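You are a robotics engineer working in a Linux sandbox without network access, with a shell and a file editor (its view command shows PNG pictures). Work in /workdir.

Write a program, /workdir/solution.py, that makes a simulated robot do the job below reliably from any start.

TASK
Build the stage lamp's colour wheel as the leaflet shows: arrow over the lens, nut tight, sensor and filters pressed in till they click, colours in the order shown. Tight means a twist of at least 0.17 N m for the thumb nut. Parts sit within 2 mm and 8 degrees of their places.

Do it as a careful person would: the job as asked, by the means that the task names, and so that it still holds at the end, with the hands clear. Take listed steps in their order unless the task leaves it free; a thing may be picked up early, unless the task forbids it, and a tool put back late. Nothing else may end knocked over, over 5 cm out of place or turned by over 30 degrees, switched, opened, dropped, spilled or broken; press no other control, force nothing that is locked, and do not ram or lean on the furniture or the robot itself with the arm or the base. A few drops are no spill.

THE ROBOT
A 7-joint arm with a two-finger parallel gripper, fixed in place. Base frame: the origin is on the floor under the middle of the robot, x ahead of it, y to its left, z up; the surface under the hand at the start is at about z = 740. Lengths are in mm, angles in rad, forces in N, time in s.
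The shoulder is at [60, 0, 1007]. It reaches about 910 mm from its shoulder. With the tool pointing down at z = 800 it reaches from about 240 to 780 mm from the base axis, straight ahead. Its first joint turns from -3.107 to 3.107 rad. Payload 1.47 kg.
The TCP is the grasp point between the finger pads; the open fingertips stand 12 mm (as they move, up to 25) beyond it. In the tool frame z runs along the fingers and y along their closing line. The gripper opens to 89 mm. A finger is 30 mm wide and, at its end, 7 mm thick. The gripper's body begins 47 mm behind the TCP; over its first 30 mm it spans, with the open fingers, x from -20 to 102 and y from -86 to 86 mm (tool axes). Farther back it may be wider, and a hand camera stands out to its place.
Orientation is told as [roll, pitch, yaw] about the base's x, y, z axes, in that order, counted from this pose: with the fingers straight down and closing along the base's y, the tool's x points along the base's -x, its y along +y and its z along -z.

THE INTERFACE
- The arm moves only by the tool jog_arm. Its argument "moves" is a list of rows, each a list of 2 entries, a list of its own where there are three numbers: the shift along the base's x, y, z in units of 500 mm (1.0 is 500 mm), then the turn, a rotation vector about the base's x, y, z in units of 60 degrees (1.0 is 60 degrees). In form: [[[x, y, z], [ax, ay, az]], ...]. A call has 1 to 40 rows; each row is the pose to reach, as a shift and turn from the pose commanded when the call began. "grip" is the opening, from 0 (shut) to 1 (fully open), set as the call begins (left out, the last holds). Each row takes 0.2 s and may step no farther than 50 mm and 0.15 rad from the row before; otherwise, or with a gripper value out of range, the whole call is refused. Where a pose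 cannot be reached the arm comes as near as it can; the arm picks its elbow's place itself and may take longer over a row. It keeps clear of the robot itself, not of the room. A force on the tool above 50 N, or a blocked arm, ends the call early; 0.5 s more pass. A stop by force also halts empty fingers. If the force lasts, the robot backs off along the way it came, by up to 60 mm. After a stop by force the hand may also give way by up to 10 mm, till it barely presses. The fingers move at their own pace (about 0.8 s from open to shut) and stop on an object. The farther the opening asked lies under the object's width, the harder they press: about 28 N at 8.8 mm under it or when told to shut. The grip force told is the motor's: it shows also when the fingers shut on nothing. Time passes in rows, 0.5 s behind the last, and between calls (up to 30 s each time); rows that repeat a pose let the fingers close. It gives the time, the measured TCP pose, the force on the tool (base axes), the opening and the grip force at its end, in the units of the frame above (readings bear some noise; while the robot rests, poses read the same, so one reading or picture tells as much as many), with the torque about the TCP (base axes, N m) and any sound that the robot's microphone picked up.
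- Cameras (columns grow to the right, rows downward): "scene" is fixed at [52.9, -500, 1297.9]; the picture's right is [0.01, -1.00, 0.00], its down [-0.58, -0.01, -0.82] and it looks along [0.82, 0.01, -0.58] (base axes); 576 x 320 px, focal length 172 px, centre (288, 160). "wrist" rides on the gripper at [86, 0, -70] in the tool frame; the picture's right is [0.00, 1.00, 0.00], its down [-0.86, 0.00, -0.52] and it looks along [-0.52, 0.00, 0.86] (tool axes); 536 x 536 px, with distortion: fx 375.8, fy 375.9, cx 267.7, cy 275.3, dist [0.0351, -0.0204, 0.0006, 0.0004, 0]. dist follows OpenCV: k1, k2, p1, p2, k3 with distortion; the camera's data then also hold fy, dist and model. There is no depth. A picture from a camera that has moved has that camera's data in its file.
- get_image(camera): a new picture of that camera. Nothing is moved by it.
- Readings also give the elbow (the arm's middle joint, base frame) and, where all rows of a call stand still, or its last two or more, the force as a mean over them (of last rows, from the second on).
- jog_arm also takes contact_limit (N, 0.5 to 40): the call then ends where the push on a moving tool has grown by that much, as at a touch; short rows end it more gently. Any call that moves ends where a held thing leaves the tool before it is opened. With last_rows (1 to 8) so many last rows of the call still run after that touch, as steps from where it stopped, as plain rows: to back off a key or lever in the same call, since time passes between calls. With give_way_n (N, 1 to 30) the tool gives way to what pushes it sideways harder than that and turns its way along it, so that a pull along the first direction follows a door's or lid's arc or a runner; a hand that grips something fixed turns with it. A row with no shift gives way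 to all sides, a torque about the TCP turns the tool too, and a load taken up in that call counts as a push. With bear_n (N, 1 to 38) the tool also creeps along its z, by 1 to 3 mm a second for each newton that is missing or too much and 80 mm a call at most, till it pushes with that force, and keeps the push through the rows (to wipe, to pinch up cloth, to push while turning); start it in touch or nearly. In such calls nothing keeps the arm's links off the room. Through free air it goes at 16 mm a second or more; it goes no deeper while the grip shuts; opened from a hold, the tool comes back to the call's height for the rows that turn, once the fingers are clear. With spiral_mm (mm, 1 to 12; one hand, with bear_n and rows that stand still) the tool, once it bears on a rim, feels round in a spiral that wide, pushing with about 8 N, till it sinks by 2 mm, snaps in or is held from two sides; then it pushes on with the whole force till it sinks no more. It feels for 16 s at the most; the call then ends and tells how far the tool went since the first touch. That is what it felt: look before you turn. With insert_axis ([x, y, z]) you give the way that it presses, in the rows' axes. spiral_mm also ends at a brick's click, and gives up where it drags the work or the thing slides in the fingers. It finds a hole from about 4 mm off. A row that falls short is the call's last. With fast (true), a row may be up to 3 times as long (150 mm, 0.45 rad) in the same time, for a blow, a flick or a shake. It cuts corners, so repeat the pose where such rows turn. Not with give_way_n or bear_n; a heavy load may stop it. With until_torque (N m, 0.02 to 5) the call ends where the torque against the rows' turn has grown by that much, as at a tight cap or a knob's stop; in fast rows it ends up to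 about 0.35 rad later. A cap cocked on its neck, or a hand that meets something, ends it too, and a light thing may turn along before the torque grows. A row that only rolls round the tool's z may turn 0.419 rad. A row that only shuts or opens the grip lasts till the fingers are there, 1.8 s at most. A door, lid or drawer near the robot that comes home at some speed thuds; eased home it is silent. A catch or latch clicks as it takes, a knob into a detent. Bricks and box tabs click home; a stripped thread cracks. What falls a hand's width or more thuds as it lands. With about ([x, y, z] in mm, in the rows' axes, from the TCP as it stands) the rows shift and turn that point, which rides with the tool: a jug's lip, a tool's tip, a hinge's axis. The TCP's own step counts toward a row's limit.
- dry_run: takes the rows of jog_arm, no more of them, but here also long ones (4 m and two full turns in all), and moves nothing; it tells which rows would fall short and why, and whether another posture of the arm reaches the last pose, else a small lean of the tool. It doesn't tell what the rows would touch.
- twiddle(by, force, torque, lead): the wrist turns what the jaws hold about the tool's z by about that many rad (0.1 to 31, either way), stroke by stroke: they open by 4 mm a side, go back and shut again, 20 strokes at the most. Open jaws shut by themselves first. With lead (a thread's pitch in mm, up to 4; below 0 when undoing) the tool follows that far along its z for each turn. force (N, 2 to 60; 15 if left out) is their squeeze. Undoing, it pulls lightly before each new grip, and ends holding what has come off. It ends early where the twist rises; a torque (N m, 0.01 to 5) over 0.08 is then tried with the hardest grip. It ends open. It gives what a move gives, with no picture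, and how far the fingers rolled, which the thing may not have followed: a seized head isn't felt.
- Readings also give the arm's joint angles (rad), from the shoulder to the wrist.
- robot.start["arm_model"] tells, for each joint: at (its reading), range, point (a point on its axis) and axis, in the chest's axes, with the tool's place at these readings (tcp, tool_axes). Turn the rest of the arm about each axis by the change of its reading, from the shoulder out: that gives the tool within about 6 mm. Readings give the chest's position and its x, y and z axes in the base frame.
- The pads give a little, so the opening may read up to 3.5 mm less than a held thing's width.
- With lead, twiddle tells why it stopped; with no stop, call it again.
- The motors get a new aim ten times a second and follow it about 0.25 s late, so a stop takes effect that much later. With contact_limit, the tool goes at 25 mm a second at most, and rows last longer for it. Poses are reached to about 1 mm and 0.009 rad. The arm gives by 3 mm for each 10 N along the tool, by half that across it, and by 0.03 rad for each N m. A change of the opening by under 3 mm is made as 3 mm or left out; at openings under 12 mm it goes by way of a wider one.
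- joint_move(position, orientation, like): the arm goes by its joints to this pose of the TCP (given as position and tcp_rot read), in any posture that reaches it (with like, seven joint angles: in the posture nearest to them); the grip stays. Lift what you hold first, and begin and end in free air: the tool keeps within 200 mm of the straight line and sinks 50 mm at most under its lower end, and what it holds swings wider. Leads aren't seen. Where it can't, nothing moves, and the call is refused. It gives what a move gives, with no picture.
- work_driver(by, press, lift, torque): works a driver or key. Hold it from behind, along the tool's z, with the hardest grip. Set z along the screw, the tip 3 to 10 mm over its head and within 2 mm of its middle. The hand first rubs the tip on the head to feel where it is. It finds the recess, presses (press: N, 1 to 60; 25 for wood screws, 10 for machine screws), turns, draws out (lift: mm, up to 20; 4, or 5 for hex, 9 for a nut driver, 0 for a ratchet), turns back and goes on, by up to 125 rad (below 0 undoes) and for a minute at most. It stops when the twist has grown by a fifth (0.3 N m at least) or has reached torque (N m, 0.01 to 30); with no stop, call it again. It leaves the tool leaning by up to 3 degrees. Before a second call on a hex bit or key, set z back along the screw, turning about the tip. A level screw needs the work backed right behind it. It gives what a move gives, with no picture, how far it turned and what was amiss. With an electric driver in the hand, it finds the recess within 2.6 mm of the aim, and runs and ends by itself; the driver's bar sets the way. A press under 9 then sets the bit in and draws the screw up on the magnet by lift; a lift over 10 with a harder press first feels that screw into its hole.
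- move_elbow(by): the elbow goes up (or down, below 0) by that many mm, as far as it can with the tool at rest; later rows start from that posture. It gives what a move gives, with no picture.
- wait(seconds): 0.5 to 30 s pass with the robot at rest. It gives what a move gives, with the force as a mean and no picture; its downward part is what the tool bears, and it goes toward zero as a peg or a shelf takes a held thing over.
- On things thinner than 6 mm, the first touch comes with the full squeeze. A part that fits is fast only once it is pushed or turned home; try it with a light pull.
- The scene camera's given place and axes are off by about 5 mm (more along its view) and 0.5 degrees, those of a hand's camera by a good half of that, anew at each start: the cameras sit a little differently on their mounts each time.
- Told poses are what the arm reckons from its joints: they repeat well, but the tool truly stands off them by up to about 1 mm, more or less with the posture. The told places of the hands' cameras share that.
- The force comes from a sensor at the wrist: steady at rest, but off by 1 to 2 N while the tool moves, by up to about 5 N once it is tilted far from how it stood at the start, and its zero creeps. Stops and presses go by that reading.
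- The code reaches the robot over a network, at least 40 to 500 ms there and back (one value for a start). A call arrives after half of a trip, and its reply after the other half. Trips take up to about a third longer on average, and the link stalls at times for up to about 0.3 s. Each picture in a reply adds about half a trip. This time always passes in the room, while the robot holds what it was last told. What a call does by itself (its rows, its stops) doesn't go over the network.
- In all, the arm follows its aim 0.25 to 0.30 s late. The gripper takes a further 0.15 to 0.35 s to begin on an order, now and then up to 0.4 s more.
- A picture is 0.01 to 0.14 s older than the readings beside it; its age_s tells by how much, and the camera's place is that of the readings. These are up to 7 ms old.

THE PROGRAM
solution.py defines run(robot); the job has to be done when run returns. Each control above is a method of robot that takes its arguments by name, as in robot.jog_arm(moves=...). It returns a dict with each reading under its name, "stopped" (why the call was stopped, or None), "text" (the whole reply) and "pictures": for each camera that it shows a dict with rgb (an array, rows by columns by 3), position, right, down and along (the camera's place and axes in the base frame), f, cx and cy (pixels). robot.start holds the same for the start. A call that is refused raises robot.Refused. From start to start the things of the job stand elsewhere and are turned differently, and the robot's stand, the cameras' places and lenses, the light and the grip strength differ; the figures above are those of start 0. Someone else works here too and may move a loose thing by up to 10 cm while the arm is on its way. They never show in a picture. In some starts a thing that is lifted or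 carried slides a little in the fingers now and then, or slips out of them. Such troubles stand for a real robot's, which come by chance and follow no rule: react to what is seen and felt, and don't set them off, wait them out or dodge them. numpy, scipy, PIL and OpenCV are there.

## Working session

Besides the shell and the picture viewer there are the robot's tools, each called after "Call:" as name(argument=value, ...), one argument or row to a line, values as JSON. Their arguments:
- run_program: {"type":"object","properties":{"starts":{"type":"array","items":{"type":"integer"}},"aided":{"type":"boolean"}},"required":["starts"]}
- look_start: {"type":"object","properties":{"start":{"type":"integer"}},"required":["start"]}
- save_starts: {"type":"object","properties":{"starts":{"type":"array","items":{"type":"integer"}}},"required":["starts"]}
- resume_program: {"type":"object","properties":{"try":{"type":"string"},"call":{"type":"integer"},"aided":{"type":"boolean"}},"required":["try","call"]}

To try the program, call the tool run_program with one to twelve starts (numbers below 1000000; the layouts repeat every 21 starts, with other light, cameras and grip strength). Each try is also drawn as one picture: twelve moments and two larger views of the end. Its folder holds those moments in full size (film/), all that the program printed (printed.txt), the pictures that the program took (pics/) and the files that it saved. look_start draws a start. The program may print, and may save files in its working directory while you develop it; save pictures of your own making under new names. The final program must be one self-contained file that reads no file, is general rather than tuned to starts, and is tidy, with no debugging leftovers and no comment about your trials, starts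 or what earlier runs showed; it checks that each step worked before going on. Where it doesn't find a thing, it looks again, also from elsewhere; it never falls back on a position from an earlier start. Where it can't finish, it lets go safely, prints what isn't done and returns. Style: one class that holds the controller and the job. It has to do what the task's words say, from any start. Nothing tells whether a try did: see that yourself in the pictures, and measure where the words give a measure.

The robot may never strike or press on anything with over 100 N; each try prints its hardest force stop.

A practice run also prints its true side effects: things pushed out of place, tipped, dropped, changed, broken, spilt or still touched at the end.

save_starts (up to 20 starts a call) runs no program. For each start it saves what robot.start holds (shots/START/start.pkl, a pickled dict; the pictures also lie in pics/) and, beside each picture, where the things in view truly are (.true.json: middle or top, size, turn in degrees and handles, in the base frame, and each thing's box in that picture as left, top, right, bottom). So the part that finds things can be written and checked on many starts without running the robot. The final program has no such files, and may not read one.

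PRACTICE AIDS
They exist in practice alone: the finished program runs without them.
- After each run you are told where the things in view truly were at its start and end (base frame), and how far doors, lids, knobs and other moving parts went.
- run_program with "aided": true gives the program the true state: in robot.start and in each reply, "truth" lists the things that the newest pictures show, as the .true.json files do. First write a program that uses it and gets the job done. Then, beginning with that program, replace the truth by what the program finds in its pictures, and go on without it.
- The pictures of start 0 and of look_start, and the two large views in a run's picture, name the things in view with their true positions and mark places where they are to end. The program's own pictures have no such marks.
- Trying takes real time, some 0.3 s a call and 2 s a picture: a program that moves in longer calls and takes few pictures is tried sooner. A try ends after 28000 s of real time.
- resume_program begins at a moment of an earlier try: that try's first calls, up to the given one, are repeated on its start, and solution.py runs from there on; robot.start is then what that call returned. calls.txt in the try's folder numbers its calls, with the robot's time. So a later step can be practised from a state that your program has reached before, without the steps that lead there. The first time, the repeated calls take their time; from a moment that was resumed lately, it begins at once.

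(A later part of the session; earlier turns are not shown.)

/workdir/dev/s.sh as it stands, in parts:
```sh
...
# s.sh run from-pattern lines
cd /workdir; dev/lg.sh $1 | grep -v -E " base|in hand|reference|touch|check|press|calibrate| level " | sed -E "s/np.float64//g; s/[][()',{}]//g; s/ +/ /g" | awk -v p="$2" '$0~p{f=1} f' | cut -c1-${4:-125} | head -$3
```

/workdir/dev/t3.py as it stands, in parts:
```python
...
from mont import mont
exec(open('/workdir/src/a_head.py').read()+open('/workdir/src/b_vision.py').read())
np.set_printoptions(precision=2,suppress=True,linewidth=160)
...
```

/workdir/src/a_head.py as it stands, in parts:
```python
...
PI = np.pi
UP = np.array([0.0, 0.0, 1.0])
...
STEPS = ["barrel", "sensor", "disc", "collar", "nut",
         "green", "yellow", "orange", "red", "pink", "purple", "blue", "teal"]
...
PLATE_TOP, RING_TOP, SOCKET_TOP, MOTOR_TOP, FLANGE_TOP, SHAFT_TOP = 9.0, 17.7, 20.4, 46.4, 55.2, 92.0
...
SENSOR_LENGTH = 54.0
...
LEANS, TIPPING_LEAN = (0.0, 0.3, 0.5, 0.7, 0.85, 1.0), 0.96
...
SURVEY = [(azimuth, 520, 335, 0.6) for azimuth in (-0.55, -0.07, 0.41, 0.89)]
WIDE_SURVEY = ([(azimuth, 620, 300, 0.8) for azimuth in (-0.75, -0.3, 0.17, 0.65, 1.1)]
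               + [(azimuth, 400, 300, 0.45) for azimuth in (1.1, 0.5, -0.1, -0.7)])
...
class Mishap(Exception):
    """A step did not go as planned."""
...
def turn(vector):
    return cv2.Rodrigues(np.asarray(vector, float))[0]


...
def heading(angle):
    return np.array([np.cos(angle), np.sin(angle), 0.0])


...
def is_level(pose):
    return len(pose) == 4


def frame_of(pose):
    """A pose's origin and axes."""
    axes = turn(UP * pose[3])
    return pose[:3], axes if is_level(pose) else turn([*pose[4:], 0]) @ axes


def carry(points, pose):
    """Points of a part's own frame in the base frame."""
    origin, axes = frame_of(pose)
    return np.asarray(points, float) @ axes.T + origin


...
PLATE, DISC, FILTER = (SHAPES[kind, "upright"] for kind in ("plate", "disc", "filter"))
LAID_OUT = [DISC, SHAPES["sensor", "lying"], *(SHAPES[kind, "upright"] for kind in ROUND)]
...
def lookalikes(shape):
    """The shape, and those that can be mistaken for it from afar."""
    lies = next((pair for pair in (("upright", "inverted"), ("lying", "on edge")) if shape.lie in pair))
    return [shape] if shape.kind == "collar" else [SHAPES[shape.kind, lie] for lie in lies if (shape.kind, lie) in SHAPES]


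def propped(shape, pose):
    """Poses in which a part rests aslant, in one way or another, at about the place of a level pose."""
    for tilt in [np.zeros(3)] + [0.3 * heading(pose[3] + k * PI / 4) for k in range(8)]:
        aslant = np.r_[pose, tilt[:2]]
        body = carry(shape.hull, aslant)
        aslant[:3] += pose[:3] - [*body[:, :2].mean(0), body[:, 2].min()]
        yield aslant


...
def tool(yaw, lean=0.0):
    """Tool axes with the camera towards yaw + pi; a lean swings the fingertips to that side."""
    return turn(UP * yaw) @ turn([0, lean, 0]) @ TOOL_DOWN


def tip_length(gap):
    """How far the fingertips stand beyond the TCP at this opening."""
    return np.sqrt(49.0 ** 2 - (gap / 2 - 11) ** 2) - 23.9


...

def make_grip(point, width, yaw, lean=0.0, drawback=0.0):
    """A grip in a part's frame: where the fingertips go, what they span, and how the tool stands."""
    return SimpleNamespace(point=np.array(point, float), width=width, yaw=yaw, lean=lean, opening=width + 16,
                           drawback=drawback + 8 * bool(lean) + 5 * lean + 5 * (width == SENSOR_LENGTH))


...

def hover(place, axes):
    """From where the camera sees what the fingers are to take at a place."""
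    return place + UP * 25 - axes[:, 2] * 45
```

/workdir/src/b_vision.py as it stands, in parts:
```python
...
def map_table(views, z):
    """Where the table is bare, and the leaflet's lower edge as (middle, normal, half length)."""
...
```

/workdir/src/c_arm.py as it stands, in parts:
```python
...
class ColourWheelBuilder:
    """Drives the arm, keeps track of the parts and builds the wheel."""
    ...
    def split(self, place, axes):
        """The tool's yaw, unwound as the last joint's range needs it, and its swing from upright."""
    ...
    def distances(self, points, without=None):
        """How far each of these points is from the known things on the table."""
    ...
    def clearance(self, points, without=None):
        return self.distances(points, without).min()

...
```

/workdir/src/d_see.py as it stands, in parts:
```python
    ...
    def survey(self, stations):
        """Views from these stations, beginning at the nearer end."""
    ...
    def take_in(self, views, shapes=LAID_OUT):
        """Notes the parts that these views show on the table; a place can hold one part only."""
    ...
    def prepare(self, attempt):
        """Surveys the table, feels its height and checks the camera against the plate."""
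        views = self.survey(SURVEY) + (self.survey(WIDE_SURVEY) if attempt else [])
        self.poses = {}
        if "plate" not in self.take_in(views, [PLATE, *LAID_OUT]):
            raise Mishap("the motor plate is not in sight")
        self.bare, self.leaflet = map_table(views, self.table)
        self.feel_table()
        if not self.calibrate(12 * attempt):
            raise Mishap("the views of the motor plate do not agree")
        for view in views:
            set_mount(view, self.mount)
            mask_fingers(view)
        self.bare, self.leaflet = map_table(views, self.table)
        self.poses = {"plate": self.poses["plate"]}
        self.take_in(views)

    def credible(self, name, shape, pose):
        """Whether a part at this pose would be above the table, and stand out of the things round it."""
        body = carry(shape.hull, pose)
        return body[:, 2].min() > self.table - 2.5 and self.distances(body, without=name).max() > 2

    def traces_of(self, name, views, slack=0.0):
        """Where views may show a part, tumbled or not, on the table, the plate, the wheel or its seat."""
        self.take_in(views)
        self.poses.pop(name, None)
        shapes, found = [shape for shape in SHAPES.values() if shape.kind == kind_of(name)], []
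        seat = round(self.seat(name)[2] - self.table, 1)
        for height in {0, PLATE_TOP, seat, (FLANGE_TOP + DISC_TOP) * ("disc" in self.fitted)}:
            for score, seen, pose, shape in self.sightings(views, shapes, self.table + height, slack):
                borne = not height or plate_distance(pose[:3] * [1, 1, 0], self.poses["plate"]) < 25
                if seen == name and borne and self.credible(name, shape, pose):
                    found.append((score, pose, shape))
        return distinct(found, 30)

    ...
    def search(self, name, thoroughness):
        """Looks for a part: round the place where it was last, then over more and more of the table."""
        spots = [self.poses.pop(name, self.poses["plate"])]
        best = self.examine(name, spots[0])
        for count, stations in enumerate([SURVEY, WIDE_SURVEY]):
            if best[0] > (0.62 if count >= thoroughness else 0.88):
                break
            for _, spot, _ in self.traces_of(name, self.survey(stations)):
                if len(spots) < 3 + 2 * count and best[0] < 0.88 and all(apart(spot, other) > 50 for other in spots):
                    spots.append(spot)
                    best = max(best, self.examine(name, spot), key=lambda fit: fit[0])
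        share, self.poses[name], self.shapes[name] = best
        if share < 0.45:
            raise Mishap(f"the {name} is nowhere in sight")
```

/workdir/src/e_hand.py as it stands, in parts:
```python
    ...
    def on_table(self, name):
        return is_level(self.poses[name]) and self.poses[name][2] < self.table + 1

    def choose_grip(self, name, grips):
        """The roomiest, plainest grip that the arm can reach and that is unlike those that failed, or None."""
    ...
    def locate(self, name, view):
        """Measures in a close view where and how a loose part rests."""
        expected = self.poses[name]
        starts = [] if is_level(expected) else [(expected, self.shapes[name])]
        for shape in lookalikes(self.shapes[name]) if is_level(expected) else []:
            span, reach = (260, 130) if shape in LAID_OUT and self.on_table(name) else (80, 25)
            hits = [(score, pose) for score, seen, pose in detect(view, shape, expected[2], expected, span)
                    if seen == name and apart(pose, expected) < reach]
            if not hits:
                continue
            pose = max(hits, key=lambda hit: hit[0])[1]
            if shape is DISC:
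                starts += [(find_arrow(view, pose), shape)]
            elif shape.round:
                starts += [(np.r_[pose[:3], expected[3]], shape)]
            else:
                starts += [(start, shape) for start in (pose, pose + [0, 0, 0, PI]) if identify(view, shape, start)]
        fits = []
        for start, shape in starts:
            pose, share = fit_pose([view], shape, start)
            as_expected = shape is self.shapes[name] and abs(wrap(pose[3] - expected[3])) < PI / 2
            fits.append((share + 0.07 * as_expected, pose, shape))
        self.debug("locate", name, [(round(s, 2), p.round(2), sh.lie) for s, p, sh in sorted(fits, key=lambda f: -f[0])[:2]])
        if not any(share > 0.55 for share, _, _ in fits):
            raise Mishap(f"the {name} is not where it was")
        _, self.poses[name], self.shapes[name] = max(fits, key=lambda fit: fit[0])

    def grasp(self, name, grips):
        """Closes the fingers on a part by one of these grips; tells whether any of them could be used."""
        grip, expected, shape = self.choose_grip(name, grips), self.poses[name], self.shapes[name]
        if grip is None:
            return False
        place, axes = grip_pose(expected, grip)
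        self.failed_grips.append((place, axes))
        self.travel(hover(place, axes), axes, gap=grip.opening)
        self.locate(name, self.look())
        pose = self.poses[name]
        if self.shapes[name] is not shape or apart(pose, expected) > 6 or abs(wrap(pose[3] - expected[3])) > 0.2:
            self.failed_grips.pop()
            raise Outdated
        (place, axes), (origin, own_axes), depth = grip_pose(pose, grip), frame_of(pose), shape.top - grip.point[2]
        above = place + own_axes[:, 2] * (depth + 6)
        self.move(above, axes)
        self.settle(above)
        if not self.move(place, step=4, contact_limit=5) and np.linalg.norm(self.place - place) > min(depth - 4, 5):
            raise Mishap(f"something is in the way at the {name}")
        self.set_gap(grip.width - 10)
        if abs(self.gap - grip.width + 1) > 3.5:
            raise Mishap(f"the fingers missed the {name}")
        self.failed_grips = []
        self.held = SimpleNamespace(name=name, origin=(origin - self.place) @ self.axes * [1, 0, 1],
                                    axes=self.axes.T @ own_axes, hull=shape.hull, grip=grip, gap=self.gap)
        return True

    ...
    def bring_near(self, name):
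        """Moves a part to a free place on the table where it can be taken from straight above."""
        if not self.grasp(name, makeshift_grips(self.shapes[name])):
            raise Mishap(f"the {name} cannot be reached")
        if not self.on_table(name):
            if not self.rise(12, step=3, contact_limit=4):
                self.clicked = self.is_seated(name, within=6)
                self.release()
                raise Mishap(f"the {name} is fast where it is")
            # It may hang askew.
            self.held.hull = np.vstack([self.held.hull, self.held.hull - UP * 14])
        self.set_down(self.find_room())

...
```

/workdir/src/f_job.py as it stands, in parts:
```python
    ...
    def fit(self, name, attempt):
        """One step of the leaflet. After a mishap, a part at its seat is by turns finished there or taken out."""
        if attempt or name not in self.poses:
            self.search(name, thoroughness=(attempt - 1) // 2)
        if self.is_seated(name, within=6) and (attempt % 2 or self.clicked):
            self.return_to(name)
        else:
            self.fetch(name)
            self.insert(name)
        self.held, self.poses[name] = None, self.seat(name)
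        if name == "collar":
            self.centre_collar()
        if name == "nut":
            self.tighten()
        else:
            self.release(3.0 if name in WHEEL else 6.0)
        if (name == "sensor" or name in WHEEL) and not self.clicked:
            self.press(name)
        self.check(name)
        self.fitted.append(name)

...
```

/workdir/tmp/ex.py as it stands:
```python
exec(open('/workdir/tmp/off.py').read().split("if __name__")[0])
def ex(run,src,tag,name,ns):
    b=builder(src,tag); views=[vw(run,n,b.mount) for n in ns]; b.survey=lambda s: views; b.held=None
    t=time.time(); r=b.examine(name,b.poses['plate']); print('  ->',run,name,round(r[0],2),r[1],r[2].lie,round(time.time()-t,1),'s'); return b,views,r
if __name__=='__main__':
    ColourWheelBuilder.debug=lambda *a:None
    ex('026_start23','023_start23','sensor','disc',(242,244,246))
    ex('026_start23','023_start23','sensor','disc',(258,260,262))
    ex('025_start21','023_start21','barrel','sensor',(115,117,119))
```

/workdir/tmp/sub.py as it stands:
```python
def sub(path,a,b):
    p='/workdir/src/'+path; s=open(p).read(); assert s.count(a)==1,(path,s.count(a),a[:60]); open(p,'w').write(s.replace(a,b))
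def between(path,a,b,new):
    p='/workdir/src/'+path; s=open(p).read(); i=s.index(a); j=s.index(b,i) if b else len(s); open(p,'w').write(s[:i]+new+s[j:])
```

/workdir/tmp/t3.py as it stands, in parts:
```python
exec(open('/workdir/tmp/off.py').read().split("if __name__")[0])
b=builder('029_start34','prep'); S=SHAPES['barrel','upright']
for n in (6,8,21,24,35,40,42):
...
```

```bash
cd /workdir && python3 - <<'EOF'
exec(open('/workdir/tmp/sub.py').read())
sub('a_head.py','''    for tilt in [np.zeros(3)] + [0.3 * heading(pose[3] + k * PI / 4) for k in range(8)]:
''','''    for tilt in [np.zeros(3)] + [size * heading(pose[3] + k * PI / 4) for size in (0.3, 0.65) for k in range(8)]:
''')
between('a_head.py','def make_grip(','def hover(','''def make_grip(point, width, yaw, lean=0.0, drawback=0.0, plumb=False):
    """A grip in a part's frame: where the fingertips go, what they span, and how the tool stands.

    A plumb grip is given in the frame that the part would have without its tilt.
    """
    return SimpleNamespace(point=np.array(point, float), width=width, yaw=yaw, lean=lean, plumb=plumb,
                           drawback=drawback + 8 * bool(lean) + 5 * lean + 5 * (width == SENSOR_LENGTH))


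def grips_on(shape):
    return [make_grip(point, width, yaw) for point, width, yaws in shape.holds for yaw in yaws]


def makeshift_grips(shape, pose):
    """Grips for tight places too: leaning, off the pads' middle, higher up, or plumb on a part that rests aslant."""
    grips, tilt = [], turn(UP * -pose[3]) @ frame_of(pose)[1]
    for grip, lean, aside, higher in product(grips_on(shape), LEANS, (0, -8, 8), (0, 4)):
        x, y, z = grip.point + aside * heading(grip.yaw)
        z = max(z - 2.5 * bool(lean), shape.floor) + higher
        grips.append(make_grip((x, y, z), grip.width, grip.yaw, lean, 0.3 * abs(aside) + 1.3 * higher))
    for grip, aside, higher in product([] if shape is DISC else grips_on(shape), (0, -8, 8), range(0, 15, 2)):
        line = tilt @ heading(grip.yaw + PI / 2)
        yaw = np.arctan2(line[1], line[0]) - PI / 2
        x, y, z = tilt @ [*grip.point[:2], shape.top / 2] + aside * heading(yaw) + UP * (higher - 8)
        drawback = 4 + 0.3 * abs(aside) + higher + 25 * abs(line[2])
        if z < (shape.hull @ tilt[2]).max() - 5:
            grips.append(make_grip((x, y, z), grip.width, yaw, drawback=drawback, plumb=True))
    return grips


def grip_pose(pose, grip):
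    """The tool's place and axes for a grip on a part at this pose."""
    pose = pose[:4] if grip.plumb else pose
    axes = frame_of(pose)[1] @ tool(grip.yaw, grip.lean)
    behind = min(15.0, 2.5 / max(np.tan(grip.lean), 0.01))
    corner = carry(grip.point + heading(grip.yaw) * behind, pose)
    return corner - axes @ [-15, 0, tip_length(grip.width)], axes


''')
sub('e_hand.py','''        (place, axes), (origin, own_axes), depth = grip_pose(pose, grip), frame_of(pose), shape.top - grip.point[2]
        above = place + own_axes[:, 2] * (depth + 6)
''','''        (place, axes), (origin, own_axes) = grip_pose(pose, grip), frame_of(pose)
        way = UP if grip.plumb else own_axes[:, 2]
        depth = ((carry(shape.hull, pose) - origin) @ way).max() - grip.point[2]
        above = place + way * (depth + 6)
''')
sub('e_hand.py','makeshift_grips(self.shapes[name])','makeshift_grips(self.shapes[name], self.poses[name])')
sub('e_hand.py','''        expected = self.poses[name]
        starts = [] if is_level(expected) else [(expected, self.shapes[name])]
        for shape in lookalikes(self.shapes[name]) if is_level(expected) else []:
            span, reach = (260, 130) if shape in LAID_OUT and self.on_table(name) else (80, 25)
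''','''        expected, on_table = self.poses[name], self.on_table(name)
        starts = [] if on_table else [(expected, self.shapes[name])]
        for shape in lookalikes(self.shapes[name]) if on_table else []:
            span, reach = (260, 130) if shape in LAID_OUT else (80, 25)
''')
sub('e_hand.py','''        if not any(share > 0.55 for share, _, _ in fits):''','''        if not any(share > (0.55 if on_table else 0.45) for share, _, _ in fits):''')
sub('d_see.py','''        """Whether a part at this pose would be above the table, and stand out of the things round it."""
        body = carry(shape.hull, pose)
        return body[:, 2].min() > self.table - 2.5 and self.distances(body, without=name).max() > 2
''','''        """Whether a part at this pose would be above the table, stand out of other things and not be deep in one."""
        body = carry(shape.hull, pose)
        return (body[:, 2].min() > self.table - 2.5 and self.distances(body, without=name).max() > 2
                and self.clearance(pose[None, :3], without=name) > -13)
''')
sub('d_see.py','{0, PLATE_TOP, seat, (FLANGE_TOP','{0, PLATE_TOP, FLANGE_TOP, seat, (FLANGE_TOP')
sub('d_see.py','(0.62 if count >= thoroughness else 0.88)','(0.74 if count >= thoroughness else 0.88)')
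sub('d_see.py','''        views = self.survey(SURVEY) + (self.survey(WIDE_SURVEY) if attempt else [])
        self.poses = {}
        if "plate" not in self.take_in(views, [PLATE, *LAID_OUT]):
            raise Mishap("the motor plate is not in sight")
''','''        self.poses, views = {}, []
        for stations in (SURVEY, WIDE_SURVEY):
            views += self.survey(stations)
            self.poses = {}
            if len(self.take_in(views, [PLATE, *LAID_OUT])) > len(STEPS) and not attempt:
                break
            self.bare, self.leaflet = map_table(views, self.table)
        if "plate" not in self.poses:
            raise Mishap("the motor plate is not in sight")
''')
sub('f_job.py','thoroughness=(attempt - 1) // 2','thoroughness=(attempt - 1) % 4')
EOF
grep -n "opening" src/*.py | cut -c1-120; cat > tmp/t4.py <<'EOF'
exec(open('/workdir/tmp/ex.py').read().split("if __name__=")[0].replace('.split("if __name__")','.split("if __na"+"me__")'))
ColourWheelBuilder.debug=lambda *a:None
def views_before(run,n): return [int(f[-7:-4]) for f in sorted(glob.glob(f'/workdir/runs/{run}/v*.pkl')) if int(f[-7:-4])<=n][-3:]
for run,name,n in (('029_start25','barrel',78),('029_start28','purple',632),('029_start29','orange',407),('029_start31','green',534),('029_start32','nut',290),('029_start34','barrel',57)):
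    tag=(['prep']+STEPS)[STEPS.index(name)]
    b,views,(s,p,sh)=ex(run,run,tag,name,views_before(run,n)); b.poses[name]=p; b.shapes[name]=sh; b.failed_grips=[]
    T=[x for v in views for x in v.truth or [] if name in x['name']]
    t=time.time(); g=b.choose_grip(name,makeshift_grips(sh,p))
    print('     centre',carry([0,0,sh.top/2],p),'true',T and (T[0]['centre'],T[0]['tilt']), g and {k:np.round(v,1) for k,v in vars(g).items()},round(time.time()-t,1))
EOF
python3 tmp/t4.py | sed 's/np.float64//g; s/array//g'
```

```text
src/a_head.py:254:    """How far the fingertips stand beyond the TCP at this opening."""
src/e_hand.py:25:        for _, opening, grip, place, axes in sorted(rated, key=lambda r: -r[0]):
src/e_hand.py:27:                grip.opening = opening
src/e_hand.py:65:        self.travel(hover(place, axes), axes, gap=grip.opening)
  -> 029_start25 barrel 0.68 [469.42 175.36 808.01   0.     0.51  -0.47] inverted 13.8 sTraceback (most recent call last):
  File "/workdir/tmp/t4.py", line 9, in <module>
    print('     centre',carry([0,0,sh.top/2],p),'true',T and (T[0]['centre'],T[0]['tilt']), g and {k:np.round(v,1) for k,v in vars(g).items()},round(time.time()-t,1))
                                                                                                     ~~~~~~~~^^^^^
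    return _wrapfunc(a, 'round', decimals=decimals, out=out)
    return _wrapit(obj, method, *args, **kwds)
    result = getattr(arr, method)(*args, **kwds)
numpy._core._exceptions._UFuncOutputCastingError: Cannot cast ufunc 'multiply' output from dtype('float64') to dtype('bool') with casting rule 'same_kind'
```

```bash
cd /workdir && ls && wc -l src/*.py && cat tmp/t4.py && cat mk.sh
```

```text
dev
mk.sh
pics
runs
shots
solution.py
src
src_v1
src_v2
start0
tmp
  316 src/a_head.py
  345 src/b_vision.py
  197 src/c_arm.py
  184 src/d_see.py
  152 src/e_hand.py
  310 src/f_job.py
    4 src/z_run.py
 1508 total
exec(open('/workdir/tmp/ex.py').read().split("if __name__=")[0].replace('.split("if __name__")','.split("if __na"+"me__")'))
ColourWheelBuilder.debug=lambda *a:None
def views_before(run,n): return [int(f[-7:-4]) for f in sorted(glob.glob(f'/workdir/runs/{run}/v*.pkl')) if int(f[-7:-4])<=n][-3:]
for run,name,n in (('029_start25','barrel',78),('029_start28','purple',632),('029_start29','orange',407),('029_start31','green',534),('029_start32','nut',290),('029_start34','barrel',57)):
    tag=(['prep']+STEPS)[STEPS.index(name)]
    b,views,(s,p,sh)=ex(run,run,tag,name,views_before(run,n)); b.poses[name]=p; b.shapes[name]=sh; b.failed_grips=[]
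    T=[x for v in views for x in v.truth or [] if name in x['name']]
    t=time.time(); g=b.choose_grip(name,makeshift_grips(sh,p))
    print('     centre',carry([0,0,sh.top/2],p),'true',T and (T[0]['centre'],T[0]['tilt']), g and {k:np.round(v,1) for k,v in vars(g).items()},round(time.time()-t,1))
#!/bin/bash
# mk.sh            -> final program ; mk.sh exp.py -> with logging and the given run()
cd /workdir; if [ -n "$1" ]; then cat src/*.py; else cat src/*.py | grep -v "self.debug("; fi > solution.py
if [ -n "$1" ]; then cat dev/devtail.py "$1" >> solution.py; fi
python3 -m py_compile solution.py && rm -rf __pycache__
```

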